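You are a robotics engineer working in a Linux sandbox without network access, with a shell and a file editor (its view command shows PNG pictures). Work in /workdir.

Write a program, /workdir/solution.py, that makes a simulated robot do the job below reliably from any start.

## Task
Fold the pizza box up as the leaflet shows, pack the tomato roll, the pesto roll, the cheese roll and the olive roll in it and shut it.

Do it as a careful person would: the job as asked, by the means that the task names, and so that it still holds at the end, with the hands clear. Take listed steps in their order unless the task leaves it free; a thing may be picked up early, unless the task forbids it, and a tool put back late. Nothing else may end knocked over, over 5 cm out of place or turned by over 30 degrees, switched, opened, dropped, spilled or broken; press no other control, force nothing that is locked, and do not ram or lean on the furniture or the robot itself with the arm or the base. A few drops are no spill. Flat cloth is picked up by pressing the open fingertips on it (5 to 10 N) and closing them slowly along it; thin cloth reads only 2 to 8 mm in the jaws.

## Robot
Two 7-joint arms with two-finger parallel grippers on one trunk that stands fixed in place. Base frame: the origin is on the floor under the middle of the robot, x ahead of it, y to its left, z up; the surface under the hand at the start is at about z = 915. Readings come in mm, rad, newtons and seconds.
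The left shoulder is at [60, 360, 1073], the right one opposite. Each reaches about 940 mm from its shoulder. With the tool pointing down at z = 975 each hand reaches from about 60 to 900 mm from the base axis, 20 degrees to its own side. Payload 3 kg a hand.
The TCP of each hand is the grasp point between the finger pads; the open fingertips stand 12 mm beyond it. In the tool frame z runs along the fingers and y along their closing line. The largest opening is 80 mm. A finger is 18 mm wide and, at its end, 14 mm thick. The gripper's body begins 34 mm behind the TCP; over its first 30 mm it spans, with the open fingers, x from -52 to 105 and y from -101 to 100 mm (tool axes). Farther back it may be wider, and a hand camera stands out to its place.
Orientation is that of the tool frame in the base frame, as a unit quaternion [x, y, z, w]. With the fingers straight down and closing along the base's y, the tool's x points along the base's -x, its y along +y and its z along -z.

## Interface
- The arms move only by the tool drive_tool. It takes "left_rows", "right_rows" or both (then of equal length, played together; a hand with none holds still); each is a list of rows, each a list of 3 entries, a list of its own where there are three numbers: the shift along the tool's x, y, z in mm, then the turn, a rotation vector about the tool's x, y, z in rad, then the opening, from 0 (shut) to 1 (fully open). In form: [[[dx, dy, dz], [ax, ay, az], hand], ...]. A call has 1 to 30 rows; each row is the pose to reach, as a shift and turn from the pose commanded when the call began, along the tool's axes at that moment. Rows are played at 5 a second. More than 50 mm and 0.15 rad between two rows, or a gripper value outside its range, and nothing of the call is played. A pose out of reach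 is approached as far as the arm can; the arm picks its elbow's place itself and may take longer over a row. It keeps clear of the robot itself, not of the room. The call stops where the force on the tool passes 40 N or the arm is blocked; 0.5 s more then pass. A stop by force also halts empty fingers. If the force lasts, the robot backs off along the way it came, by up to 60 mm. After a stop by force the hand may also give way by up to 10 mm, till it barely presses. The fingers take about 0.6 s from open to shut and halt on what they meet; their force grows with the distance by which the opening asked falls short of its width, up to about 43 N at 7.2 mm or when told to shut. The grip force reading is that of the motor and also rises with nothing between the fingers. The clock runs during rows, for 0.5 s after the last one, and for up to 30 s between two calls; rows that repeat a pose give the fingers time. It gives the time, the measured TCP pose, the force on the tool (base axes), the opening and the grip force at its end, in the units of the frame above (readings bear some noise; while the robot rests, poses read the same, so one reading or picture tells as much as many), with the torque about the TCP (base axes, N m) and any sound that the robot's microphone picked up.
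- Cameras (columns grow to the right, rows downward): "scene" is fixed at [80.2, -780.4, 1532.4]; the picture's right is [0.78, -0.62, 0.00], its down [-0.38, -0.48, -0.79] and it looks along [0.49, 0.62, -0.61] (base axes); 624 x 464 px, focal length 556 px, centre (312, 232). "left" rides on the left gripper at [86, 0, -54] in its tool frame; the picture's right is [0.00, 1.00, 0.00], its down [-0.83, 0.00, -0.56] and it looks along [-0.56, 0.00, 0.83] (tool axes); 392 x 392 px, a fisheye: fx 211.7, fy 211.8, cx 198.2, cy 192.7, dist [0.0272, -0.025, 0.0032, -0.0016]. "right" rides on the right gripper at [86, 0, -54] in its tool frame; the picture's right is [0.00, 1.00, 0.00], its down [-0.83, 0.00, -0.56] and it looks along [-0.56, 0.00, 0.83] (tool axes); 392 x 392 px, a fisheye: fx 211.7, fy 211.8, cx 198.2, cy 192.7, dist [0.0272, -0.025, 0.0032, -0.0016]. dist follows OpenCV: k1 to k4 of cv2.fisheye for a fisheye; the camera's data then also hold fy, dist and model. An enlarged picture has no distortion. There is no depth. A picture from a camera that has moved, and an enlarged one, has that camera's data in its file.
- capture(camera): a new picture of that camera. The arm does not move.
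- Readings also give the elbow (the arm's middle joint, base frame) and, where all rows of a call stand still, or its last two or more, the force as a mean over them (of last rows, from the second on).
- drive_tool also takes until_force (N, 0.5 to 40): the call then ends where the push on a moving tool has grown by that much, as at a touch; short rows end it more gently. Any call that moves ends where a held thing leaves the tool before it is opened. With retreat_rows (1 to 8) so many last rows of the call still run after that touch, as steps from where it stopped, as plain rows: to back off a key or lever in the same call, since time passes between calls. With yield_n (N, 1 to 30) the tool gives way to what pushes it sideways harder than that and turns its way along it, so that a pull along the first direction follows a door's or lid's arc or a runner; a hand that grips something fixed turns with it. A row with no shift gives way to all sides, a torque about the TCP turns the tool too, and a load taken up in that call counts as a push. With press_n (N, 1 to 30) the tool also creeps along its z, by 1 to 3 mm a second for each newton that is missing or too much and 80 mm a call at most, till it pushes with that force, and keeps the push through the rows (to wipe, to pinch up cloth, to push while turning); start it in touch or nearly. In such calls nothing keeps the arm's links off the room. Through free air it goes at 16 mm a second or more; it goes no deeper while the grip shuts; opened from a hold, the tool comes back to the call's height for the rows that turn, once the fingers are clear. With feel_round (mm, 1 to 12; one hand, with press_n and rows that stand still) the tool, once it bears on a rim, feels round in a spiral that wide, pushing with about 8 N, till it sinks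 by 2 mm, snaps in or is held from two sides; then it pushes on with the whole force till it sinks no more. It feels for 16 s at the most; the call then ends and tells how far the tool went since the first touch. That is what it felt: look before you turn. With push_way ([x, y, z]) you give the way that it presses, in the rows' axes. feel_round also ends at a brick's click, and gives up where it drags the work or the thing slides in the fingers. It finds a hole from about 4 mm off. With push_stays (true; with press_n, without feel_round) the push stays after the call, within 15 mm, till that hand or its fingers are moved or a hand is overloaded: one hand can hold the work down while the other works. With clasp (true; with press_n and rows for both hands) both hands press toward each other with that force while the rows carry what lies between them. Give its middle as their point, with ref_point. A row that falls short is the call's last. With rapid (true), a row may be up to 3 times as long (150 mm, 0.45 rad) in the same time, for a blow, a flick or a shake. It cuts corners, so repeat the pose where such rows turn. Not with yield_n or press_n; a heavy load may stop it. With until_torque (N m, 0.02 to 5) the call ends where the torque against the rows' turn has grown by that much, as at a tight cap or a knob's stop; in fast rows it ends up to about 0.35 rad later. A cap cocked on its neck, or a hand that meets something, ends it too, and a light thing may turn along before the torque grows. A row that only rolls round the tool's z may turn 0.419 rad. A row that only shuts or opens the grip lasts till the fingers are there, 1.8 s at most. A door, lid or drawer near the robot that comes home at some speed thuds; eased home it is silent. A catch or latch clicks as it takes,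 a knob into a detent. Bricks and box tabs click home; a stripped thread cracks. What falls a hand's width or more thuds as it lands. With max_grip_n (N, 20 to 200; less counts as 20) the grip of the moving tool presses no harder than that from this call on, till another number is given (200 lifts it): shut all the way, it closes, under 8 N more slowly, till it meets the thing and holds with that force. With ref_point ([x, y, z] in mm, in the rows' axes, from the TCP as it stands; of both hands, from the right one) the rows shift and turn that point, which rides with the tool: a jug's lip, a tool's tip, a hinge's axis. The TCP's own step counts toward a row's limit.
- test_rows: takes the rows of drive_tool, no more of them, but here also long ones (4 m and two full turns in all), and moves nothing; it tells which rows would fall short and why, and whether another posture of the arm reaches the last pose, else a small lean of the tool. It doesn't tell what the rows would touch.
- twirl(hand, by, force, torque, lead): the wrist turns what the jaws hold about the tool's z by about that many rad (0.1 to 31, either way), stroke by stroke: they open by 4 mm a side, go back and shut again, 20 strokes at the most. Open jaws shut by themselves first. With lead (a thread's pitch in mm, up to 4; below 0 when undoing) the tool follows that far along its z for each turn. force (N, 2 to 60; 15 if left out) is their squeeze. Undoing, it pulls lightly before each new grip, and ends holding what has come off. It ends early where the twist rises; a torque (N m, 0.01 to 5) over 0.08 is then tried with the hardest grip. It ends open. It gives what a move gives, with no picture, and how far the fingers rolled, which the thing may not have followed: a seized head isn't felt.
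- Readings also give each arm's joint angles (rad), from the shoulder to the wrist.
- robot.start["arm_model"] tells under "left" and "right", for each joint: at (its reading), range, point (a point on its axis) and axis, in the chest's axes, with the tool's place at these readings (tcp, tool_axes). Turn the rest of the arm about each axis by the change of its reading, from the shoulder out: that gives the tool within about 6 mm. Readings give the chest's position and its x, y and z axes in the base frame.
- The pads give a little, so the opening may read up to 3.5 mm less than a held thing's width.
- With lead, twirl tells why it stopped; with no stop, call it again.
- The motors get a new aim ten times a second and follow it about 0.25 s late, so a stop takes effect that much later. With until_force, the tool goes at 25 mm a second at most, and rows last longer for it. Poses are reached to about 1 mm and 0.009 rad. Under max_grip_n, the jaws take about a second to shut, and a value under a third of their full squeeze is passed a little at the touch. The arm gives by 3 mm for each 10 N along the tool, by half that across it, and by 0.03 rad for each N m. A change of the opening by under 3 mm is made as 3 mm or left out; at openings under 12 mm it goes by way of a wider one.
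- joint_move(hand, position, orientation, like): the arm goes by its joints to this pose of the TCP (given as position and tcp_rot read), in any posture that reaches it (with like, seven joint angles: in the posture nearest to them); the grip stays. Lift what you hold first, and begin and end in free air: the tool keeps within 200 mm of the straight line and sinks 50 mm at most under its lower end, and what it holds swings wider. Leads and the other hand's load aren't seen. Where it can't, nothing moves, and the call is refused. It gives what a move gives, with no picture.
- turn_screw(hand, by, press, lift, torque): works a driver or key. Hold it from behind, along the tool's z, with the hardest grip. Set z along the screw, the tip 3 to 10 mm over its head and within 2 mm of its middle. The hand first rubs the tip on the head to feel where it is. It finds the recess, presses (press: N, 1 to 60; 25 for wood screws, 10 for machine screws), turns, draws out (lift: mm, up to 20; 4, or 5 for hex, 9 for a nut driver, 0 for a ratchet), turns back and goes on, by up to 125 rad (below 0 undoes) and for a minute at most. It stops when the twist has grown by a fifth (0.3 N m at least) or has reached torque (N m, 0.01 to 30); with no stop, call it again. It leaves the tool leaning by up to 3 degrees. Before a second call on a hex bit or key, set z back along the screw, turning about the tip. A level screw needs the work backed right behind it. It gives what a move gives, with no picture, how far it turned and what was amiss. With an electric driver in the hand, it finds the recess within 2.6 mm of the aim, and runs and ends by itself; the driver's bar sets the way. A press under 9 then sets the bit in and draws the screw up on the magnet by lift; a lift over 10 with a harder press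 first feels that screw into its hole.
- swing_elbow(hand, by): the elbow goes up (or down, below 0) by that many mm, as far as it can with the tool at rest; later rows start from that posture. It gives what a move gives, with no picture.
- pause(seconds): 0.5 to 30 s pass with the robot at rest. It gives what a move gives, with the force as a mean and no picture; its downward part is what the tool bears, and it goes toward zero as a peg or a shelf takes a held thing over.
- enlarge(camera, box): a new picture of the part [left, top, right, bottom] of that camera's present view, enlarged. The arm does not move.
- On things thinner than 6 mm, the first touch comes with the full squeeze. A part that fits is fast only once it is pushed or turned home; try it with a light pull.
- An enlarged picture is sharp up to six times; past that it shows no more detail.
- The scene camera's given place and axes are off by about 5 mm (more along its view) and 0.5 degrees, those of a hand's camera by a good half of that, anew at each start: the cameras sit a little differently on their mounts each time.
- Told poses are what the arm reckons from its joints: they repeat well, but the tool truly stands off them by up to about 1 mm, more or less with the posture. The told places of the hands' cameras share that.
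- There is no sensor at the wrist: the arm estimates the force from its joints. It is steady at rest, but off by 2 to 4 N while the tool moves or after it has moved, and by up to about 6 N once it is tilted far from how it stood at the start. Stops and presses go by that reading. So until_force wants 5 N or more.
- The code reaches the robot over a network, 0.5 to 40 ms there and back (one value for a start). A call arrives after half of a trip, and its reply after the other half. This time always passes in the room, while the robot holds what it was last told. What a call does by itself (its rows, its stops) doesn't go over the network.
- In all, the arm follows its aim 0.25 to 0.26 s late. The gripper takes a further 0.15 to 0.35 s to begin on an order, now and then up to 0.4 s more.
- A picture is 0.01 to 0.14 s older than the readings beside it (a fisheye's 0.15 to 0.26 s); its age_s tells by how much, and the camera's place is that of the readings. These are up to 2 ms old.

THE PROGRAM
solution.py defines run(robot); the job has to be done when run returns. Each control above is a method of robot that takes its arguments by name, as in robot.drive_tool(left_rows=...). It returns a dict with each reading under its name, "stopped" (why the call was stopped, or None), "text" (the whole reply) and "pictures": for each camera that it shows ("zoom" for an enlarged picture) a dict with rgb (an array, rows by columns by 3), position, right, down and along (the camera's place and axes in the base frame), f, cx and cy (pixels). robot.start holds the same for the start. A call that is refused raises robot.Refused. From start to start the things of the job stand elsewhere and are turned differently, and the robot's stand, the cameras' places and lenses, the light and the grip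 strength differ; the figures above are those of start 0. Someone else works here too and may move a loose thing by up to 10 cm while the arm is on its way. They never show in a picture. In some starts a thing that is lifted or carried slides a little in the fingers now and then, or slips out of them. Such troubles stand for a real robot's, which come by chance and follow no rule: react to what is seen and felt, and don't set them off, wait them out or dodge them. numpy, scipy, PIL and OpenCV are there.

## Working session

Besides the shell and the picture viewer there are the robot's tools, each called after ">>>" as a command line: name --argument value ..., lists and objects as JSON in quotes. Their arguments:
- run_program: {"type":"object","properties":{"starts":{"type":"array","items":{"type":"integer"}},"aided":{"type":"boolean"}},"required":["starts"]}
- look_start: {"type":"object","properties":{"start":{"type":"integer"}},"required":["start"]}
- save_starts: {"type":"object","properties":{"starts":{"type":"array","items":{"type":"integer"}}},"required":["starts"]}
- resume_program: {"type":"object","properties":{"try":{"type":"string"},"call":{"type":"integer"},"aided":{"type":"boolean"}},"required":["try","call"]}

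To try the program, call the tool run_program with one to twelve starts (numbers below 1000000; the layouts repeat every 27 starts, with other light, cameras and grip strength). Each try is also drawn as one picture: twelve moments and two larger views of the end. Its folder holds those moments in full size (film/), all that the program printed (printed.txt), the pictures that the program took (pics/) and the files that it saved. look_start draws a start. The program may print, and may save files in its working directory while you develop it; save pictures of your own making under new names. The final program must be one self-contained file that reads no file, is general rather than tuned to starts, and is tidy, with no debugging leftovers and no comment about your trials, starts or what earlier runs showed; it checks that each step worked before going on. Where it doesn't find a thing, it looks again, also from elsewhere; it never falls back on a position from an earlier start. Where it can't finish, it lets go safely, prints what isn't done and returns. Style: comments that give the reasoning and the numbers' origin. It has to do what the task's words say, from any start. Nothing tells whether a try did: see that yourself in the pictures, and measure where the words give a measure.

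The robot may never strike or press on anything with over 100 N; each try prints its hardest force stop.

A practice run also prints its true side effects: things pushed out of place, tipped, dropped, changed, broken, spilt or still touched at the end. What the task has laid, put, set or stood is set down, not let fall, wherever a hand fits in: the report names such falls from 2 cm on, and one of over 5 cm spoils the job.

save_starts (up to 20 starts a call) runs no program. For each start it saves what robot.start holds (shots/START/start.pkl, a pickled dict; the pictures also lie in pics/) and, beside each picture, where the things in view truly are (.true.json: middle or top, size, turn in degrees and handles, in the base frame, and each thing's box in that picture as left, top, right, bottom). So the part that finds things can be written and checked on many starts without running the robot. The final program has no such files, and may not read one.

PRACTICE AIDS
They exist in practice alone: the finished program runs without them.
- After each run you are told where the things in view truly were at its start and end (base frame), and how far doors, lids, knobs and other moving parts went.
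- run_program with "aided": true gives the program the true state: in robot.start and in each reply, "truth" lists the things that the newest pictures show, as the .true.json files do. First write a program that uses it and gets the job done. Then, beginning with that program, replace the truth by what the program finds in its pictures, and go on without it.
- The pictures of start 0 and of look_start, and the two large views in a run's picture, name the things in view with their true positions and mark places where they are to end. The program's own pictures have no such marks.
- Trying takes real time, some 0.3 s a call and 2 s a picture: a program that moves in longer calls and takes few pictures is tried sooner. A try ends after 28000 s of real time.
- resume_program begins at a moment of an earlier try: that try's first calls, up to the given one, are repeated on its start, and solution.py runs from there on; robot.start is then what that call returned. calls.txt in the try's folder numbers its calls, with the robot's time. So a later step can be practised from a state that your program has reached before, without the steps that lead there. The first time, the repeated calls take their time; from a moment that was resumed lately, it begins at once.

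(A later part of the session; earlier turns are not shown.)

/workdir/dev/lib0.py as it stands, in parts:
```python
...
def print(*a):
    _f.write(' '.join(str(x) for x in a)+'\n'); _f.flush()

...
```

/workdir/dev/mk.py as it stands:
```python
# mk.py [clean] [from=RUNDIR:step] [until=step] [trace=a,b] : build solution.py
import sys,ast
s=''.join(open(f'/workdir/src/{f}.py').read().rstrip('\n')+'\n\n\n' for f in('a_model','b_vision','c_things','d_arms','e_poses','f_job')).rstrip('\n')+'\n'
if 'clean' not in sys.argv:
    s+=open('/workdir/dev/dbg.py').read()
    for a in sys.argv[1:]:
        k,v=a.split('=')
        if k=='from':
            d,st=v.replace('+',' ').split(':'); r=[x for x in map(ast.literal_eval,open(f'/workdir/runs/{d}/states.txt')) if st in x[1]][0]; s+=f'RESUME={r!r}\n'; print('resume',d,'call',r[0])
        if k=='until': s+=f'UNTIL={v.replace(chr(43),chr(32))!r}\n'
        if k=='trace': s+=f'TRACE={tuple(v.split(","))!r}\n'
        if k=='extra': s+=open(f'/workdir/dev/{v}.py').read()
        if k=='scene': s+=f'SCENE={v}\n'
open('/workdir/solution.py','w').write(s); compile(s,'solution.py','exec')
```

```bash
cd /workdir && cat src/a_model.py src/d_arms.py src/e_poses.py
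```

```text
"""Fold a pizza box up from its flat blank, pack four rolls in it and shut it.

Folded card springs back to a little over half of the angle it was bent to, so every
panel is bent well past its final angle.  One hand holds the box while the other folds.

All poses are written in the box's frame, in mm and degrees: the origin is on the counter
under the middle of the base, u points to the side nearer the robot, v points to the lid
(the robot's right) and z points up.  The hand cameras tell where that frame is.
"""
from contextlib import suppress
from functools import cached_property, partial
from typing import NamedTuple

import cv2
import numpy as np
from scipy.optimize import least_squares, linear_sum_assignment
from scipy.spatial.transform import Rotation


class Trouble(Exception):
    """A step has not worked; the text tells what was seen or felt."""


# ------------------------------------------------------------------------------ geometry

TABLE = 915.0    # height of the counter, from the task
X, Y, Z = np.eye(3)


def turn(axis, degrees):
    return Rotation.from_rotvec(np.radians(degrees) * np.asarray(axis, float)).as_matrix()


def ray(degrees):
    """Unit vector of a plane, at an angle to its first axis."""
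    return np.array([np.cos(np.radians(degrees)), np.sin(np.radians(degrees))])


def unit(vectors):
    return vectors / np.maximum(np.linalg.norm(vectors, axis=-1, keepdims=True), 1e-9)


def wrap(degrees):
    return (degrees + 180) % 360 - 180


def span(first, last, step):
    """Even steps of at most `step` from first to last, both included."""
    return np.linspace(first, last, int(np.ceil(abs(last - first) / step - 1e-9)) + 1)


class Frame(NamedTuple):
    """A place and a heading on the counter, in the robot's base frame."""
    x: float
    y: float
    yaw: float

    @property
    def axes(self):
        return turn(Z, self.yaw)

    def to_room(self, points):
        return np.asarray(points, float) @ self.axes.T + [self.x, self.y, TABLE]

    def from_room(self, points):
        return (np.asarray(points, float) - [self.x, self.y, TABLE]) @ self.axes

    def moved(self, u, v, yaw=0.0):
        return Frame(*self.to_room([u, v, 0])[:2], self.yaw + yaw)


# ------------------------------------------------------------------------------- the box
# Sizes are those of the die-cut blank, measured in rectified pictures to about 0.5 mm.

MID = 1.5        # half the card's thickness: the creases hinge at this height
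SIDE = 86.5      # u of the side creases
END = 91.5       # v of the back crease, -v of the front crease
EAR = 88.0       # v of the ears' creases
WALL = 48.0      # from crease to crease up the front and back walls
WALL_TOP = 7.0   # the strip between the front wall and the inner wall
INNER = 47.5     # the inner wall, with its tabs
LID = 173.0      # from the lid's crease to the flap's
WING = 81.5      # u of the wings' creases
FLAP = 39.0      # depth of the flap and the wings
LID_ROOT = END + WALL
LID_END = LID_ROOT + LID
NEAR, FAR, BACK, FRONT = 1, -1, 1, -1    # signs of u and v


def cut_panels():
    """name: (parent, way out from the crease, the crease's distance that way, outline)."""
    def strip(*half):
        return [*half, *[(-u, v) for u, v in half[::-1]]]

    top, inner, foot = -LID_ROOT - np.cumsum([0, WALL_TOP, INNER])
    panels = {
        "base": (None, X, 0, strip((SIDE, -END), (SIDE, END))),
        "front": ("base", -Y, END, strip((87, -END), (87, top))),
        "top": ("front", -Y, -top, strip((84, top), (84, inner))),
        "inner": ("top", -Y, -inner, strip((82.5, inner), (80, foot + 2.5), (64, foot + 2.5),
                                           (61, foot), (32, foot), (29, foot + 2.5))),
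        "back": ("base", Y, END, strip((86, END), (86, LID_ROOT))),
        "lid": ("back", Y, LID_ROOT, strip((WING, LID_ROOT), (WING, LID_END))),
        "flap": ("lid", Y, LID_END, strip((77, LID_END), (65, LID_END + FLAP))),
    }
    wing = [(145, 0), (147, 9), (153, 17), (162, 24), (175, 32), (190, 39), (290, 39), (305, 0)]
    for s in NEAR, FAR:
        side = [(SIDE, -EAR), (134, -EAR), (134, EAR), (SIDE, EAR)]
        panels["side", s] = ("base", s * X, SIDE, [(s * u, v) for u, v in side])
        panels["wing", s] = ("lid", s * X, WING, [(s * (WING + h), v) for v, h in wing])
        for t, end in (BACK, 142), (FRONT, 146):
            ear = [(89, EAR), (89, end), (122.5, end), (132.5, end - 20), (132.5, EAR)]
            panels["ear", s, t] = (("side", s), t * Y, EAR, [(s * u, t * v) for u, v in ear])
    return panels


PANELS = cut_panels()


def rim_of(outline, pitch=6.0):
    """Points round an outline in the card's middle plane, with the outline's direction."""
    corners = np.c_[outline, np.full(len(outline), MID)]
    points, along = [], []
    for a, b in zip(corners, np.roll(corners, -1, 0)):
        count = max(1, round(np.linalg.norm(b - a) / pitch))
        points += [a + (b - a) * (i + 0.5) / count for i in range(count)]
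        along += [unit(b - a)] * count
    return np.array(points), np.array(along)


RIMS = {name: rim_of(panel[3]) for name, panel in PANELS.items()}


def folded(angles):
    """Turn and shift that take each panel from the flat blank to these crease angles."""
    places = {None: (np.eye(3), np.zeros(3))}
    for name, (parent, out, distance, _) in PANELS.items():
        axes, shift = places[parent]
        fold, hinge = turn(np.cross(out, Z), angles.get(name, 0)), out * distance + MID * Z
        places[name] = (axes @ fold, shift + axes @ (hinge - fold @ hinge))
    del places[None]
    return places


def rim_points(angles):
    """All rim points of the folded box, the rims' directions and the panels' normals."""
    parts = [(RIMS[name][0] @ axes.T + shift, RIMS[name][1] @ axes.T,
              np.tile(axes[:, 2], (len(RIMS[name][0]), 1)))
             for name, (axes, shift) in folded(angles).items()]
    return [np.vstack(column) for column in zip(*parts)]


# ---------------------------------------------------------------------------------- arms

BEYOND = 12.0    # the fingertips end this far beyond the TCP
FINGER = 15.0    # a fingertip's thickness, pad and backing
HALF = 9.0       # half a fingertip's width
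OPEN = 80.0
SHOULDERS = {"left": np.array([60, 360, 1073]), "right": np.array([60, -360, 1073])}
CAMERA = np.array([86, 0, -54 - BEYOND])    # from the fingertips, in the tool's axes
# The wrist's centre lies 207 mm behind the TCP and 88 mm off the tool's axis (arm model).  The
# elbow is straight when it is 717 mm from the shoulder and folded shut at 200 mm.
STRETCH = (228, 700)
UPRIGHT = 580    # up to this far out from the shoulder, a raised hand's upper arm can be upright
# The robot's words for two stops: at a touch, and where jaws that held something close further.
TOUCHED, GAVE_WAY = "as much as was asked", "held thing left the tool"
SHORT = "hand can't reach its pose"


class Pose(NamedTuple):
    """A hand's pose: the point between its fingertips' ends, its axes and its opening in mm."""
    tip: np.ndarray
    axes: np.ndarray
    gap: float

    def shifted(self, u=0.0, v=0.0, z=0.0):
        return self._replace(tip=np.add(self.tip, [u, v, z]))

    def opened(self, gap):
        return self._replace(gap=gap)

    def turned(self, axis, degrees, about):
        rotation = turn(axis, degrees)
        return Pose(about + rotation @ np.subtract(self.tip, about), rotation @ self.axes, self.gap)


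def down(heading=0.0):
    """Fingers straight down.  At heading 0 they close along v, with the camera on the u side."""
    return turn(Z, heading) @ np.diag([1.0, -1.0, -1.0])


def stretch(hand, frame, pose):
    """Distance from the shoulder to the wrist's centre."""
    along = frame.axes @ pose.axes[:, 2]
    to_shoulder = SHOULDERS[hand] - frame.to_room(pose.tip) + (207 + BEYOND) * along
    axial = to_shoulder @ along
    return np.hypot(axial, np.linalg.norm(to_shoulder - axial * along) - 88)


def strain(hand, frame, poses):
    """By how many mm the worst of these poses is too far from the shoulder, or too near."""
    reaches = [stretch(hand, frame, pose) for pose in poses]
    return max([0] + [max(STRETCH[0] - reach, reach - STRETCH[1]) for reach in reaches])


class Arms:
    """Plays lists of poses, given in some frame, as the relative rows that drive_tool takes."""

    def __init__(self, robot):
        self.robot, self.reading = robot, robot.start
        self.aim = {hand: self.measured(hand, min(OPEN, self.width(hand))) for hand in SHOULDERS}
        self.clicks = 0    # how many the microphone has picked up

    def width(self, hand):
        return self.reading[hand + "_gripper_width"]

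    def holds(self, hand):
        """Whether the fingers bear on something.  Empty, the grip force reads 0.3 N at most.  In a
        light grip it scatters from 0 to 1.5 N, so it is read up to ten times."""
        return any(self.robot.pause(seconds=0.5)[hand + "_grip_force"] > 0.35 for _ in range(10))

    def measured(self, hand, gap):
        axes = Rotation.from_quat(self.reading[hand + "_tcp_rot"]).as_matrix()
        return Pose(self.reading[hand + "_position"] + BEYOND * axes[:, 2], axes, gap)

    def lag(self, hand):
        return self.measured(hand, 0).tip - self.aim[hand].tip

    def settle(self, hand):
        """A press shifts the robot's own aim; with the hand at rest in free air that shows."""
        if np.linalg.norm(self.lag(hand)) > 2:    # poses are reached to about 1 mm
            self.aim[hand] = self.aim[hand].shifted(*self.lag(hand))

    def pose(self, hand, frame):
        tip, axes, gap = self.aim[hand]
        return Pose(frame.from_room(tip), frame.axes.T @ axes, gap)

    def path(self, hand, frame, poses, step, swing):
        """Poses in the room, at most `step` mm and `swing` rad apart."""
        path = [self.aim[hand]]
        for pose in poses:
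            start, end = path[-1], Pose(frame.to_room(pose.tip), frame.axes @ pose.axes, pose.gap)
            rotation = Rotation.from_matrix(start.axes.T @ end.axes).as_rotvec()
            rows = max(np.linalg.norm(end.tip - start.tip) / step, np.linalg.norm(rotation) / swing)
            for part in span(0, 1, 1 / max(1, rows))[1:]:
                axes = start.axes @ Rotation.from_rotvec(part * rotation).as_matrix()
                path.append(Pose(start.tip + part * (end.tip - start.tip), axes, end.gap))
        return path[1:]

    def row(self, hand, pose):
        tip, axes, _ = self.aim[hand]
        shift = pose.tip - tip - BEYOND * (pose.axes[:, 2] - axes[:, 2])
        return [(axes.T @ shift).tolist(),
                Rotation.from_matrix(axes.T @ pose.axes).as_rotvec().tolist(),
                float(np.clip(pose.gap / OPEN, 0, 1))]

    def raise_elbow(self, hand):
        """Behind a level hand the arm tends to swing its elbow back, where the trunk then blocks
        it.  Once it is on top, it stays there."""
        self.reading = self.robot.swing_elbow(hand=hand, by=400)

    def is_wound(self, hand):
        """As the upper arm passes the upright, the joints before and after the shoulder's can
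        wind up against each other.  The elbow then sticks out sideways, in the other arm's way."""
        return abs(self.reading[hand + "_joint angles"][2]) > 1

    def unwind(self, hand):
        """With the upper arm upright, those two turn back and the hand hardly moves."""
        self.raise_elbow(hand)
        first, lean, third, *others = self.reading[hand + "_joint angles"]
        if self.is_wound(hand) and abs(lean) < 0.3:
            self.reading = self.robot.joint_move(
                hand=hand, position=self.reading[hand + "_position"],
                orientation=self.reading[hand + "_tcp_rot"], like=[first + third, 0, 0, *others])
            self.aim[hand] = self.measured(hand, self.aim[hand].gap)

    def falls_short(self, hand):
        """A pose just out of reach will do: the card and the arm give by as much."""
        skew = Rotation.from_matrix(self.aim[hand].axes.T @ self.measured(hand, 0).axes)
        return np.linalg.norm(self.lag(hand)) > 6 or skew.magnitude() > 0.06

    def move(self, frame, step=40, swing=0.13, hold=0, may_stop=None, **orders):
        """Take the `left` and `right` hands through their poses, then rest for `hold` rows.
        Other orders go to drive_tool.  Returns whether it stopped for the reason `may_stop`;
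        any other stop is trouble."""
        paths = {hand: self.path(hand, frame, orders.pop(hand), step, swing)
                 for hand in SHOULDERS if hand in orders}
        length = max(map(len, paths.values())) + hold
        for first in range(0, length, 30):
            rows = range(first, min(first + 30, length))
            parts = {hand: [path[min(i, len(path) - 1)] for i in rows]
                     for hand, path in paths.items()}
            self.reading = self.robot.drive_tool(
                **{hand + "_rows": [self.row(hand, pose) for pose in part]
                   for hand, part in parts.items()}, **orders)
            self.aim.update({hand: part[-1] for hand, part in parts.items()})
            self.clicks += self.reading["text"].count("click")
            stop = self.reading["stopped"]
            for hand in parts:
                if not stop and f"{hand} hand out of reach" in self.reading["text"]:
                    stop = self.falls_short(hand) and f"the {hand} {SHORT}"
                    self.aim[hand] = self.measured(hand, self.aim[hand].gap)
            if stop:
                self.aim = {hand: self.measured(hand, aim.gap) for hand, aim in self.aim.items()}
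                if may_stop and may_stop in stop:
                    return True
                raise Trouble(stop)
        return False
# ----------------------------------------------------------------------- poses at the box

NEAR_CREASE = np.array([SIDE, 0, MID])
FAR_CREASE = np.array([-SIDE, 0, MID])
FRONT_CREASE = np.array([0, -END, MID])
BACK_CREASE = np.array([0, END, MID])
BALANCE = 60.0    # v of the flat blank's centre of weight


def side_grip(hand, angle, v, slant, gap, depth=24):
    """The near side, which stands at `angle`, held by its faces `depth` mm from its crease.
    The slant, in the side's own plane, keeps the wrist away from the other hand."""
    u, z = NEAR_CREASE[::2] + depth * ray(angle)
    heading = -90 if hand == "left" else 90
    return Pose([u, v, z], turn(Y, 90 - angle) @ turn(X, slant) @ down(heading), gap)


def lifted(grip, angle, side_angle):
    """A grip on the flat near side, with the base raised about the far crease."""
    return grip.turned(-Y, side_angle - angle, NEAR_CREASE).turned(-Y, angle, FAR_CREASE)


def far_side_push(angle):
    """Shut fingers behind the far side, from upright on at its face.  Before that they lift its
    edge by friction, for which they bear on it by 3 mm while it is low."""
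    out, z = NEAR_CREASE[::2] + (47.5 if angle < 90 else 36) * ray(angle) + MID * ray(angle - 90)
    bearing = np.interp(angle, [26, 60], [3, 0])
    return Pose([bearing - out - HALF, -15, max(2.5, z - 11 * (angle < 90))], down(180), 0)


def ear_axes(s, t, angle):
    """The outer face's normal and the direction of an ear on an upright side."""
    cos, sin = ray(angle)
    return np.array([s * cos, t * sin, 0]), np.array([-s * sin, t * cos, 0])


def far_ear_push(t, angle, side_angle, off=0):
    """One pad of the open hand on a far ear, low down: pushed high up, the ear would lever the
    side over and jam its own corner on the floor.  The hand turns with it up to 90 degrees."""
    height, heading = 8 + 7 * ray(min(angle, 90))[1], min(angle, 90)
    normal, along = ear_axes(FAR, t, angle)
    root = np.array([-SIDE - height / np.tan(np.radians(side_angle)), t * EAR, height])
    pad = root + 36 * along + (MID + HALF * ray(angle - heading)[1] + off) * normal
    closing = ear_axes(FAR, t, heading)[0]
    lean = turn(np.cross(Z, closing), 9 * (1 - heading / 90))
    return Pose(pad - OPEN / 2 * lean @ closing, lean @ down(90 - t * heading), OPEN)


def near_ear_push(t, angle, side_angle, off=0):
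    """The same for a near ear, by the shut fingers' edge, which leaves the other hand room."""
    heading = min(angle, 100)
    normal, along = ear_axes(NEAR, t, angle)
    root = np.array([SIDE + 30 / np.tan(np.radians(side_angle)), t * EAR,
                     12 + 7 * ray(min(angle, 90))[1]])
    tip = root + 38 * along + (MID + ray(angle - heading) @ [HALF, 18] + off) * normal
    return Pose(tip, down(t * heading) @ turn(Y, -9), 0)


def frontward(angle):
    """(v, z) direction of a panel that has been folded up from the front by `angle`."""
    return ray(angle) * [-1, 1]


def inner_wall_point(bend, distance):
    """(v, z) on the inner wall's outer face, with the front wall upright and the two creases
    above it bent by `bend` together."""
    return (FRONT_CREASE[1:] + WALL * frontward(90) + WALL_TOP * frontward(90 + bend / 2)
            + distance * frontward(90 + bend) + MID * frontward(bend))


FRONT_U = 30.0    # the left hand works the front wall this far off its middle, to spare reach


def front_finger(point, gap, behind):
    """The left hand upright, with the point `behind` the pad of its lid-side finger at (v, z)."""
    return Pose([FRONT_U, point[0] - gap / 2 - behind, point[1]], down(), gap)


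def front_raise(angle):
    """That finger behind the end of the flat inner wall.  Steered by its end, the front wall
    can't overshoot and sweep the ears in."""
    v, z = FRONT_CREASE[1:] + (WALL + WALL_TOP + INNER) * frontward(angle) - [MID, 11]
    return front_finger((v, max(z, 28)), 50, FINGER)


def front_bend(bend):
    return front_finger(inner_wall_point(bend, 37 + max(0, bend - 60) / 3), 50, FINGER)


def front_pinch(bend):
    """As the inner wall goes down, the other finger comes up to the front wall."""
    v, z = inner_wall_point(bend, np.interp(bend, [90, 120, 154], [32, 35, 47]))
    return front_finger((v, z), v + END + 2 + max(0, 120 - bend) / 5, 0)


def front_hook(angle, lean=0, gap=OPEN):
    """That other finger behind the front wall's top; a lean lifts the lid-side one."""
    corner = FRONT_CREASE[1:] + WALL * frontward(angle) - [MID, 9]
    return Pose(np.r_[FRONT_U, corner + gap / 2 * ray(lean)], turn(X, lean) @ down(), gap)


def front_grip(gap, z=20):
    """Astride the finished front wall, which is 9 mm thick."""
    return Pose([FRONT_U, -88.5, z], down(), gap)


def hook(out, crease, inner, outer):
    """The open hand astride a crease of the lid that lies `crease` mm along the way `out`.
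    `inner` is where the back corner of one fingertip is, on the lid, and `outer` where the pad's
    corner of the other is, both as (out from the crease, z).  The pads stand proud of the
    fingers, so that the outer one's upper ledge can take an edge along."""
    inner, outer = np.array(inner, float), np.array(outer, float)
    across = unit(outer - inner)
    gap = np.linalg.norm(outer - inner) - FINGER
    distance, z = outer - across * gap / 2
    middle, heading = (240 * Y, -90) if out[0] else (0 * Y, 0)    # of a wing's straight part
    roll = turn(np.cross(out, Z), np.degrees(np.arctan2(across[1], across[0])))
    return Pose(middle + out * (crease + distance) + z * Z, roll @ down(heading), min(OPEN, gap))


def hook_on(name, inner, outer):
    return hook(*PANELS[name][1:3], inner, outer)


def hook_stroke(name, part):
    """The hook on its way from under a flat panel (part 0) to where that is at 156 degrees (6)."""
    outer = [(25, 4), (16.5, 10), (6.5, 16), (-3.5, 22), (-13.5, 24), (-21.5, 20), (-25.5, 16)]
    return hook_on(name, (-67.5, 4), [np.interp(part, range(7), c) for c in zip(*outer)])


def hook_approach(name, angle):
    """The hook's way down, on which its inner finger takes the lid along from that angle."""
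    end = hook_on(name, (-47, 42), (43, 8))
    radius = np.linalg.norm((end.tip - BACK_CREASE)[1:])
    way = [Pose(np.r_[end.tip[0], BACK_CREASE[1:] + radius * ray(a + 8)],
                turn(X, min(15, a / 2)) @ end.axes, OPEN) for a in span(angle, 15, 10)]
    return [way[0].shifted(z=45), *way, end]


def hook_reach(name, angle):
    way = hook_approach(name, angle)
    return [way[0], way[-1], hook_stroke(name, 0), hook_stroke(name, 5)]


def lid_end_hook(angle):
    """The outer pad's ledge under the flap's end, with the back wall and lid raised by `angle`."""
    across = ray(np.interp(angle, [0, 20, 45, 97], [-19, 0, 0, -42]))
    edge = (BACK_CREASE[1:] + np.interp(angle, [45, 97], [248, 240]) * ray(angle)
            + MID * ray(angle - 90))
    outer = edge - np.interp(angle, [55, 80], [18, 0]) * across[::-1] * [-1, 1]
    return hook(Y, 0, outer - (OPEN + FINGER) * across, outer)


def edges_on(point, lean):
    """Both open fingertips side by side, with their lid-side edges (for a lean to the front)
    or their front edges (for a negative one) at (v, z)."""
    return Pose(np.r_[0, point] - np.sign(lean) * HALF * np.r_[0, ray(lean)],
                turn(X, lean) @ down(90), OPEN)


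def behind_lid(angle):
    """Fingertips behind the lid's end, where it rises at `angle` in line with the back wall."""
    return edges_on(BACK_CREASE[1:] + (WALL + LID) * ray(angle) + MID * ray(angle - 90)
                    - 18 * ray(max(angle, 60)), -30)


def on_lid(wall_angle, slope, distance):
    """(v, z) on the lid's outer face; `slope` is 0 for a shut lid and 90 for an upright one."""
    return (BACK_CREASE[1:] + WALL * ray(wall_angle) + distance * frontward(slope)
            + MID * frontward(slope + 90))


def in_file(point, lean=30, behind=0):
    """The open fingers one behind the other, leaning back, with the point `behind` the front
    finger's pad at (v, z)."""
    return Pose(np.r_[0, point + (OPEN / 2 + behind) * ray(-lean)], turn(X, -lean) @ down(), OPEN)


def lid_pinch(slope):
    """The front finger on the lid, with the other's pad behind the back wall."""
    return in_file(np.array([END + MID, 32.4]) + OPEN * frontward(13 + slope), 13 + slope)


def front_stop():
    """The left fingertips against the front wall, so that the box can't slide off."""
    return edges_on((-END - MID, 46), 60)


def ear_pinch(s, u, v, gap, z=12):
    """The fingers astride a back ear and its side, leaning away from the other wrist."""
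    return Pose([s * u, v, z], down(90 - 17.5 * s) @ turn(Y, -10), gap)


# A roll on each of these leaves 14 mm to the next and 25 mm to the walls: room for fingers
# that stand on the box's diagonal.
PLACES = 33.0 * np.array([(FAR, BACK), (NEAR, BACK), (FAR, FRONT), (NEAR, FRONT)])
ROLL_OPEN, ROLL_HEIGHT = 66, 12    # the fingertips are then 2 mm above the tin's rim


def over_roll(spot, heading=0, lean=0):
    """The fingers astride a roll, leaning to the camera's side."""
    height = ROLL_HEIGHT + (HALF - 3) * ray(lean)[1]    # the fingertips have 3 mm chamfers
    return Pose(np.r_[spot, height], down(heading) @ turn(Y, -lean), ROLL_OPEN)


def over_place(place):
    return over_roll(place, -45 * np.sign(place[0] * place[1])).shifted(z=-1)


def finger_room(spot, heading, others):
    """mm from the open fingers astride a roll to the nearest other roll or wall of the box."""
    points = np.array([spot + s * (ROLL_OPEN / 2 + depth) * ray(heading + 90) + side * ray(heading)
                       for s in (1, -1) for depth in span(0, FINGER, 5) for side in (-HALF, HALF)])
    to_walls = np.abs(np.abs(points).max(1) - SIDE - 1.5) - 4.5
    return min([to_walls.min()] + [np.linalg.norm(points - o, axis=1).min() - ROLL for o in others])


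def is_packed(spot):
    """Whether a roll lies within the walls and leaves the other three places free."""
    return np.all(np.abs(spot) >= ROLL) and np.all(np.abs(spot) < SIDE - ROLL + 8)
```

>>> run_program --starts '[15,20,8]' --aided true

```text
start 15: the program ran to its end; ended at 844 s after 498 calls; force stops 0; side effects: none; picture: runs/094_start15/film.png
truly, at the start (base frame, mm): pizza box middle [666.0, -5.0, 916.0], turned -174.0 degrees; tomato roll middle [723.0, 376.0, 929.0], turned -2.0 degrees; pizza box inside top [666.0, -7.0, 918.0], turned -174.0 degrees; pesto roll middle [639.0, 380.0, 929.0], turned 68.0 degrees; cheese roll middle [719.0, 292.0, 929.0], turned 138.0 degrees; olive roll middle [635.0, 296.0, 929.0], turned -152.0 degrees; pizza box right side middle [556.0, -16.0, 916.0], turned to 0.0 degrees (shut 90.0, open 0.0); pizza box right back ear middle [567.0, -131.0, 916.0], turned to 0.0 degrees (shut 90.0, open 0.0); pizza box right front ear middle [544.0, 101.0, 916.0], turned to -0.0 degrees (shut 90.0, open 0.0); pizza box back wall middle [677.0, -121.0, 916.0], turned to -0.0 degrees (shut 90.0, open 0.0); pizza box front wall middle [654.0, 110.0, 916.0], turned to -0.0 degrees (shut 90.0, open 0.0); small baking tin middle [679.0, 336.0, 920.0], turned -2.0 degrees; pizza box wall top middle [652.0, 137.0, 916.0], turned to -0.0 degrees (shut 90.0, open 0.0); pizza box right lid wing middle [588.0, -244.0, 916.0], turned to 0.0 degrees (shut 90.0, open 0.0); pizza box inner wall middle [649.0, 164.0, 916.0], turned to 0.0 degrees (shut 90.0, open 0.0); pizza box left side middle [776.0, 5.0, 916.0], turned to 0.0 degrees (shut 90.0, open 0.0)
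truly, at the end (base frame, mm): pizza box middle [638.0, -39.0, 916.0], turned 180.0 degrees; tomato roll middle [669.0, -73.0, 928.0], turned 41.0 degrees; pizza box inside top [638.0, -40.0, 918.0], turned 180.0 degrees; pesto roll middle [611.0, -72.0, 928.0], turned -108.0 degrees; cheese roll middle [671.0, -4.0, 928.0], turned 92.0 degrees; olive roll middle [608.0, -1.0, 928.0], turned -62.0 degrees; pizza box wall top middle [638.0, 50.0, 965.0], turned to 87.3 degrees (shut 90.0, open 0.0); pizza box front wall middle [638.0, 53.0, 941.0], turned to 89.4 degrees (shut 90.0, open 0.0); pizza box inner wall middle [638.0, 46.0, 941.0], turned to 91.8 degrees (shut 90.0, open 0.0); pizza box lid middle [638.0, -46.0, 963.0], turned to 93.3 degrees (shut 90.0, open 0.0); pizza box right lid wing middle [555.0, -43.0, 945.0], turned to 89.2 degrees (shut 90.0, open 0.0); pizza box right back ear middle [578.0, -127.0, 941.0], turned to 89.5 degrees (shut 90.0, open 0.0); pizza box right side middle [551.0, -39.0, 941.0], turned to 89.3 degrees (shut 90.0, open 0.0); pizza box back wall middle [637.0, -131.0, 941.0], turned to 87.4 degrees (shut 90.0, open 0.0); pizza box left lid wing middle [719.0, -43.0, 945.0], turned to 90.3 degrees (shut 90.0, open 0.0); pizza box left side middle [724.0, -39.0, 941.0], turned to 89.3 degrees (shut 90.0, open 0.0)
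truly, parts that move: pizza box right side turns from 90 (shut) to 0 (open) degrees: 0 at the start, -1.1 to 100.2 on the way, 89.3 at the end; pizza box right back ear turns from 90 (shut) to 0 (open) degrees: 0 at the start, 0 to 151.3 on the way, 89.5 at the end; pizza box right front ear turns from 90 (shut) to 0 (open) degrees: -0 at the start, -0 to 123.1 on the way, 89.6 at the end; pizza box back wall turns from 90 (shut) to 0 (open) degrees: -0 at the start, -2.7 to 90.5 on the way, 87.4 at the end; pizza box front wall turns from 90 (shut) to 0 (open) degrees: -0 at the start, -0 to 90.6 on the way, 89.4 at the end; pizza box wall top turns from 90 (shut) to 0 (open) degrees: -0 at the start, -0 to 98.1 on the way, 87.3 at the end; pizza box right lid wing turns from 90 (shut) to 0 (open) degrees: 0 at the start, 0 to 156 on the way, 89.2 at the end; pizza box inner wall turns from 90 (shut) to 0 (open) degrees: 0 at the start, -0.1 to 107.9 on the way, 91.8 at the end
SLIP at [  16. -111.   68.] [('tom', [-33.0, 34.0, 13.0], 0), ('pes', [18.0, -162.0, 10.0], 180), ('che', [-99.0, -326.0, 14.0], 0), ('oli', [-15.0, -331.0, 14.0], 0)]
pack the pesto roll: held thing left the tool (injected)
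pack the pesto roll: the roll is no longer where it was
SLIP at [  19. -140.   64.] [('tom', [-32.0, 32.0, 13.0], 0), ('pes', [26.0, 33.0, 13.0], 180), ('che', [-32.0, -34.0, 13.0], 0), ('oli', [20.0, -140.0, 10.0], 0)]
pack the olive roll: held thing left the tool (injected)
The box is folded, packed and shut.

start 20: the program ran to its end; ended at 795 s after 466 calls; force stops 0; side effects: none; picture: runs/094_start20/film.png
truly, at the start (base frame, mm): pizza box middle [752.0, -278.0, 916.0], turned 180.0 degrees; tomato roll middle [758.0, 86.0, 929.0], turned -89.0 degrees; pizza box inside top [752.0, -280.0, 918.0], turned 180.0 degrees; pesto roll middle [756.0, 170.0, 929.0], turned -19.0 degrees; cheese roll middle [674.0, 84.0, 929.0], turned 51.0 degrees; olive roll middle [672.0, 168.0, 929.0], turned 121.0 degrees; small baking tin middle [715.0, 127.0, 920.0], turned -89.0 degrees; kitchen scale tare button middle [876.0, 227.0, 934.0], slid to -0.0 (shut 0.0, open 2.0); toaster browning dial middle [877.0, 60.0, 953.0], turned to 100.0 degrees (shut 0.0, open 250.0); toaster lever middle [986.0, 90.0, 1041.0], slid to -0.0 (shut 0.0, open 76.0); pizza box right side middle [641.0, -278.0, 916.0], turned to 0.0 degrees (shut 90.0, open 0.0); pizza box right front ear middle [642.0, -160.0, 916.0], turned to -0.0 degrees (shut 90.0, open 0.0); pizza box inner wall middle [752.0, -108.0, 916.0], turned to 0.0 degrees (shut 90.0, open 0.0); kitchen scale middle [960.0, 285.0, 924.0], turned -88.0 degrees; toaster middle [1017.0, 90.0, 1010.0], turned -90.0 degrees; pizza box wall top middle [752.0, -135.0, 916.0], turned to -0.0 degrees (shut 90.0, open 0.0)
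truly, at the end (base frame, mm): pizza box middle [691.0, -105.0, 916.0], turned 178.0 degrees; tomato roll middle [659.0, -139.0, 928.0], turned -134.0 degrees; pizza box inside top [691.0, -107.0, 918.0], turned 178.0 degrees; pesto roll middle [722.0, -142.0, 928.0], turned 15.0 degrees; cheese roll middle [661.0, -68.0, 928.0], turned 106.0 degrees; olive roll middle [727.0, -74.0, 928.0], turned 76.0 degrees; pizza box wall top middle [694.0, -16.0, 965.0], turned to 88.6 degrees (shut 90.0, open 0.0); pizza box front wall middle [694.0, -13.0, 941.0], turned to 89.4 degrees (shut 90.0, open 0.0); pizza box inner wall middle [693.0, -20.0, 941.0], turned to 90.5 degrees (shut 90.0, open 0.0); small baking tin middle [715.0, 127.0, 920.0], turned -89.0 degrees; pizza box lid middle [691.0, -112.0, 963.0], turned to 93.3 degrees (shut 90.0, open 0.0); pizza box right lid wing middle [609.0, -106.0, 945.0], turned to 89.4 degrees (shut 90.0, open 0.0); pizza box right side middle [604.0, -102.0, 941.0], turned to 89.3 degrees (shut 90.0, open 0.0); pizza box right back ear middle [628.0, -191.0, 941.0], turned to 89.5 degrees (shut 90.0, open 0.0); pizza box back wall middle [688.0, -197.0, 941.0], turned to 87.4 degrees (shut 90.0, open 0.0); pizza box left back ear middle [748.0, -195.0, 941.0], turned to 89.4 degrees (shut 90.0, open 0.0)
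truly, parts that move: kitchen scale tare button slides from 0 (shut) to 2 (open) mm: -0 at the start, -0 to -0 on the way, -0 at the end; toaster browning dial turns from 0 (shut) to 250 (open) degrees: 100 at the start, 100 to 100 on the way, 100 at the end; toaster lever slides from 0 (shut) to 76 (open) mm: -0 at the start, -0 to -0 on the way, -0 at the end; pizza box right side turns from 90 (shut) to 0 (open) degrees: 0 at the start, 0 to 100.6 on the way, 89.3 at the end; pizza box right front ear turns from 90 (shut) to 0 (open) degrees: -0 at the start, -0 to 121.7 on the way, 89.6 at the end; pizza box inner wall turns from 90 (shut) to 0 (open) degrees: 0 at the start, -0.2 to 107.3 on the way, 90.5 at the end; pizza box wall top turns from 90 (shut) to 0 (open) degrees: -0 at the start, -0.1 to 98 on the way, 88.6 at the end; pizza box right back ear turns from 90 (shut) to 0 (open) degrees: 0 at the start, 0 to 151.2 on the way, 89.5 at the end
SLIP at [ -51. -103.   68.] [('tom', [32.0, 35.0, 13.0], 0), ('pes', [-56.0, -154.0, 18.0], 170), ('che', [-16.0, -192.0, 14.0], 0), ('oli', [-14.0, -273.0, 14.0], 0)]
pack the pesto roll: held thing left the tool (injected)
SLIP at [ -50. -107.   68.] [('tom', [32.0, 35.0, 13.0], 0), ('pes', [-64.0, -156.0, 18.0], 10), ('che', [31.0, -34.0, 13.0], 0), ('oli', [-34.0, -31.0, 13.0], 0)]
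pack the olive roll: held thing left the tool (injected)
The box is folded, packed and shut.

start 8: the program ran to its end; ended at 858 s after 500 calls; force stops 0; side effects: none; picture: runs/094_start8/film.png
truly, at the start (base frame, mm): pizza box middle [728.0, -338.0, 916.0], turned -165.0 degrees; tomato roll middle [745.0, -30.0, 929.0], turned -95.0 degrees; pizza box inside top [729.0, -340.0, 918.0], turned -165.0 degrees; pesto roll middle [752.0, 54.0, 929.0], turned -25.0 degrees; cheese roll middle [661.0, -23.0, 929.0], turned 45.0 degrees; olive roll middle [668.0, 61.0, 929.0], turned 115.0 degrees; pizza box right side middle [621.0, -367.0, 916.0], turned to 0.0 degrees (shut 90.0, open 0.0); pizza box right front ear middle [591.0, -253.0, 916.0], turned to -0.0 degrees (shut 90.0, open 0.0); small baking tin middle [706.0, 16.0, 920.0], turned -95.0 degrees; pizza box right back ear middle [652.0, -478.0, 916.0], turned to 0.0 degrees (shut 90.0, open 0.0); pizza box front wall middle [698.0, -226.0, 916.0], turned to -0.0 degrees (shut 90.0, open 0.0); pizza box wall top middle [691.0, -200.0, 916.0], turned to -0.0 degrees (shut 90.0, open 0.0); pizza box inner wall middle [684.0, -174.0, 916.0], turned to 0.0 degrees (shut 90.0, open 0.0); pizza box back wall middle [758.0, -450.0, 916.0], turned to -0.0 degrees (shut 90.0, open 0.0); toaster browning dial middle [877.0, 10.0, 953.0], turned to 100.0 degrees (shut 0.0, open 250.0); pizza box right lid wing middle [691.0, -586.0, 916.0], turned to 0.0 degrees (shut 90.0, open 0.0)
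truly, at the end (base frame, mm): pizza box middle [689.0, -228.0, 916.0], turned 180.0 degrees; tomato roll middle [724.0, -263.0, 928.0], turned -50.0 degrees; pizza box inside top [689.0, -230.0, 918.0], turned 180.0 degrees; pesto roll middle [658.0, -263.0, 928.0], turned -19.0 degrees; cheese roll middle [658.0, -195.0, 928.0], turned 90.0 degrees; olive roll middle [726.0, -198.0, 928.0], turned 131.0 degrees; pizza box wall top middle [690.0, -139.0, 965.0], turned to 87.9 degrees (shut 90.0, open 0.0); pizza box front wall middle [690.0, -136.0, 941.0], turned to 89.4 degrees (shut 90.0, open 0.0); pizza box inner wall middle [690.0, -143.0, 941.0], turned to 91.3 degrees (shut 90.0, open 0.0); small baking tin middle [706.0, 16.0, 920.0], turned -95.0 degrees; pizza box lid middle [689.0, -235.0, 963.0], turned to 93.3 degrees (shut 90.0, open 0.0); pizza box right lid wing middle [607.0, -232.0, 945.0], turned to 90.6 degrees (shut 90.0, open 0.0); pizza box right side middle [603.0, -228.0, 941.0], turned to 89.3 degrees (shut 90.0, open 0.0); pizza box right back ear middle [629.0, -316.0, 941.0], turned to 89.5 degrees (shut 90.0, open 0.0); pizza box back wall middle [689.0, -321.0, 941.0], turned to 87.4 degrees (shut 90.0, open 0.0); pizza box left back ear middle [749.0, -317.0, 941.0], turned to 89.5 degrees (shut 90.0, open 0.0)
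truly, parts that move: pizza box right side turns from 90 (shut) to 0 (open) degrees: 0 at the start, -0.8 to 100.5 on the way, 89.3 at the end; pizza box right front ear turns from 90 (shut) to 0 (open) degrees: -0 at the start, -0 to 123.4 on the way, 89.6 at the end; pizza box right back ear turns from 90 (shut) to 0 (open) degrees: 0 at the start, 0 to 153.7 on the way, 89.5 at the end; pizza box front wall turns from 90 (shut) to 0 (open) degrees: -0 at the start, -0 to 90.7 on the way, 89.4 at the end; pizza box wall top turns from 90 (shut) to 0 (open) degrees: -0 at the start, -0.4 to 98 on the way, 87.9 at the end; pizza box inner wall turns from 90 (shut) to 0 (open) degrees: 0 at the start, -0.5 to 104 on the way, 91.3 at the end; pizza box back wall turns from 90 (shut) to 0 (open) degrees: -0 at the start, -2.9 to 90.5 on the way, 87.4 at the end; toaster browning dial turns from 0 (shut) to 250 (open) degrees: 100 at the start, 100 to 100 on the way, 100 at the end
SLIP at [ 12. -73.  68.] [('tom', [-33.0, 33.0, 13.0], 0), ('pes', [10.0, -18.0, 13.0], 180), ('che', [-8.0, -204.0, 14.0], 0), ('oli', [-13.0, -288.0, 14.0], 0)]
pack the pesto roll: held thing left the tool (injected)
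SLIP at [ -24. -150.   55.] [('tom', [-33.0, 33.0, 13.0], 0), ('pes', [32.0, 35.0, 13.0], 180), ('che', [34.0, -33.0, 13.0], 0), ('oli', [-25.0, -125.0, 15.0], 13)]
pack the olive roll: held thing left the tool (injected)
pack the olive roll: stopped in row 5 (right hand): the force on the tool changed by as much as was asked; the commanded pose now lies on the row's line, as far along as 
The box is folded, packed and shut.
```

```bash
cd /workdir && python3 dev/mk.py && python3 -c "
import random
random.seed(7)
for part in (range(0,12),range(12,24),[24,25,26,6,3,11,8,20,15,1,4,0]):
    print([27*random.randrange(10,37000)+k for k in part])
"; cat dev/sum.py
```

```text
[573264, 267193, 698897, 85701, 128443, 948488, 166812, 647332, 102905, 898164, 380170, 66620]
[152346, 767596, 740219, 123891, 426130, 160775, 975339, 751456, 104861, 219342, 395302, 109751]
[702186, 88018, 391472, 82680, 985260, 235910, 512711, 741926, 255516, 956989, 208687, 546102]
# sum.py GLOB : margins of the runs
import glob,re,sys,numpy as np,collections
ang=collections.defaultdict(list)
for d in sorted(glob.glob('runs/'+sys.argv[1])):
    t=open(d+'/log.txt').read(); L=t.split('\n'); step=''; out=[]; sh=[]; errs=[]; F=[]
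    for l in L:
        if l.startswith('=='): step=l[3:].split(' call')[0]
        m=re.match(r'\s+#(\d+) fit (\w+) .* share ([\d.]+) doubt ([\d.]+)(.*)',l)
        if m:
            if m[2]=='BAD': out.append(f'BAD#{m[1]}({step[-12:]})')
            else: sh.append((float(m[3]),step[-14:],m[1]))
            for k,a,b in re.findall(r'(\S+):(-?\d+)/(-?[\d.]*)',m[5]): ang[step[:4]+step[-14:],k].append((int(a),float(b) if b else np.nan))
            e=re.search(r'true-est u (\S+) v (\S+) yaw (\S+)',l)
            if e and 'find the' not in step and m[2]=='ok': errs.append((max(abs(float(e[1])),abs(float(e[2]))),step[-14:],m[1]))
        m=re.match(r'\s+[mM](\d+) (\w+):',l)
        if m:
            for f in re.findall(r'F \[(.*?)\]',l): F.append((round(np.linalg.norm([float(x) for x in f.split()])),m[2]))
            if 'out of reach' in l: out.append(f'reach#{m[1]}:{m[2]}')
            if 'STOP' in l and 'held thing' not in l and 'as much as' not in l: out.append(f'stop#{m[1]}:{m[2]}')
            if 'as much as' in l and m[2] not in('press_lid',): out.append(f'touch#{m[1]}:{m[2]}')
            if 'thud' in l or 'crack' in l: out.append(f'THUD#{m[1]}:{m[2]}')
    c=open(d+'/calls.txt').read()
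    print(d[5:],'share',min(sh),'err',max(errs or [0]),'F',max(F),'jm',c.count('joint_move'),'swing',c.count('swing'),'seat',len(re.findall('seat_tabs',t)),'tuck',len(re.findall('tuck_flap',t)),*out)
if len(sys.argv)>2:
    for k,v in ang.items():
        v=np.array(v); dd=v[:,0]-v[:,1]; dd=dd[~np.isnan(dd)]
        print(k,'est',v[:,0].min(),v[:,0].max(),'true',*(np.round([np.nanmin(v[:,1]),np.nanmax(v[:,1])]) if len(dd) else []),'err',*(np.round([dd.min(),dd.max()]) if len(dd) else []))
```

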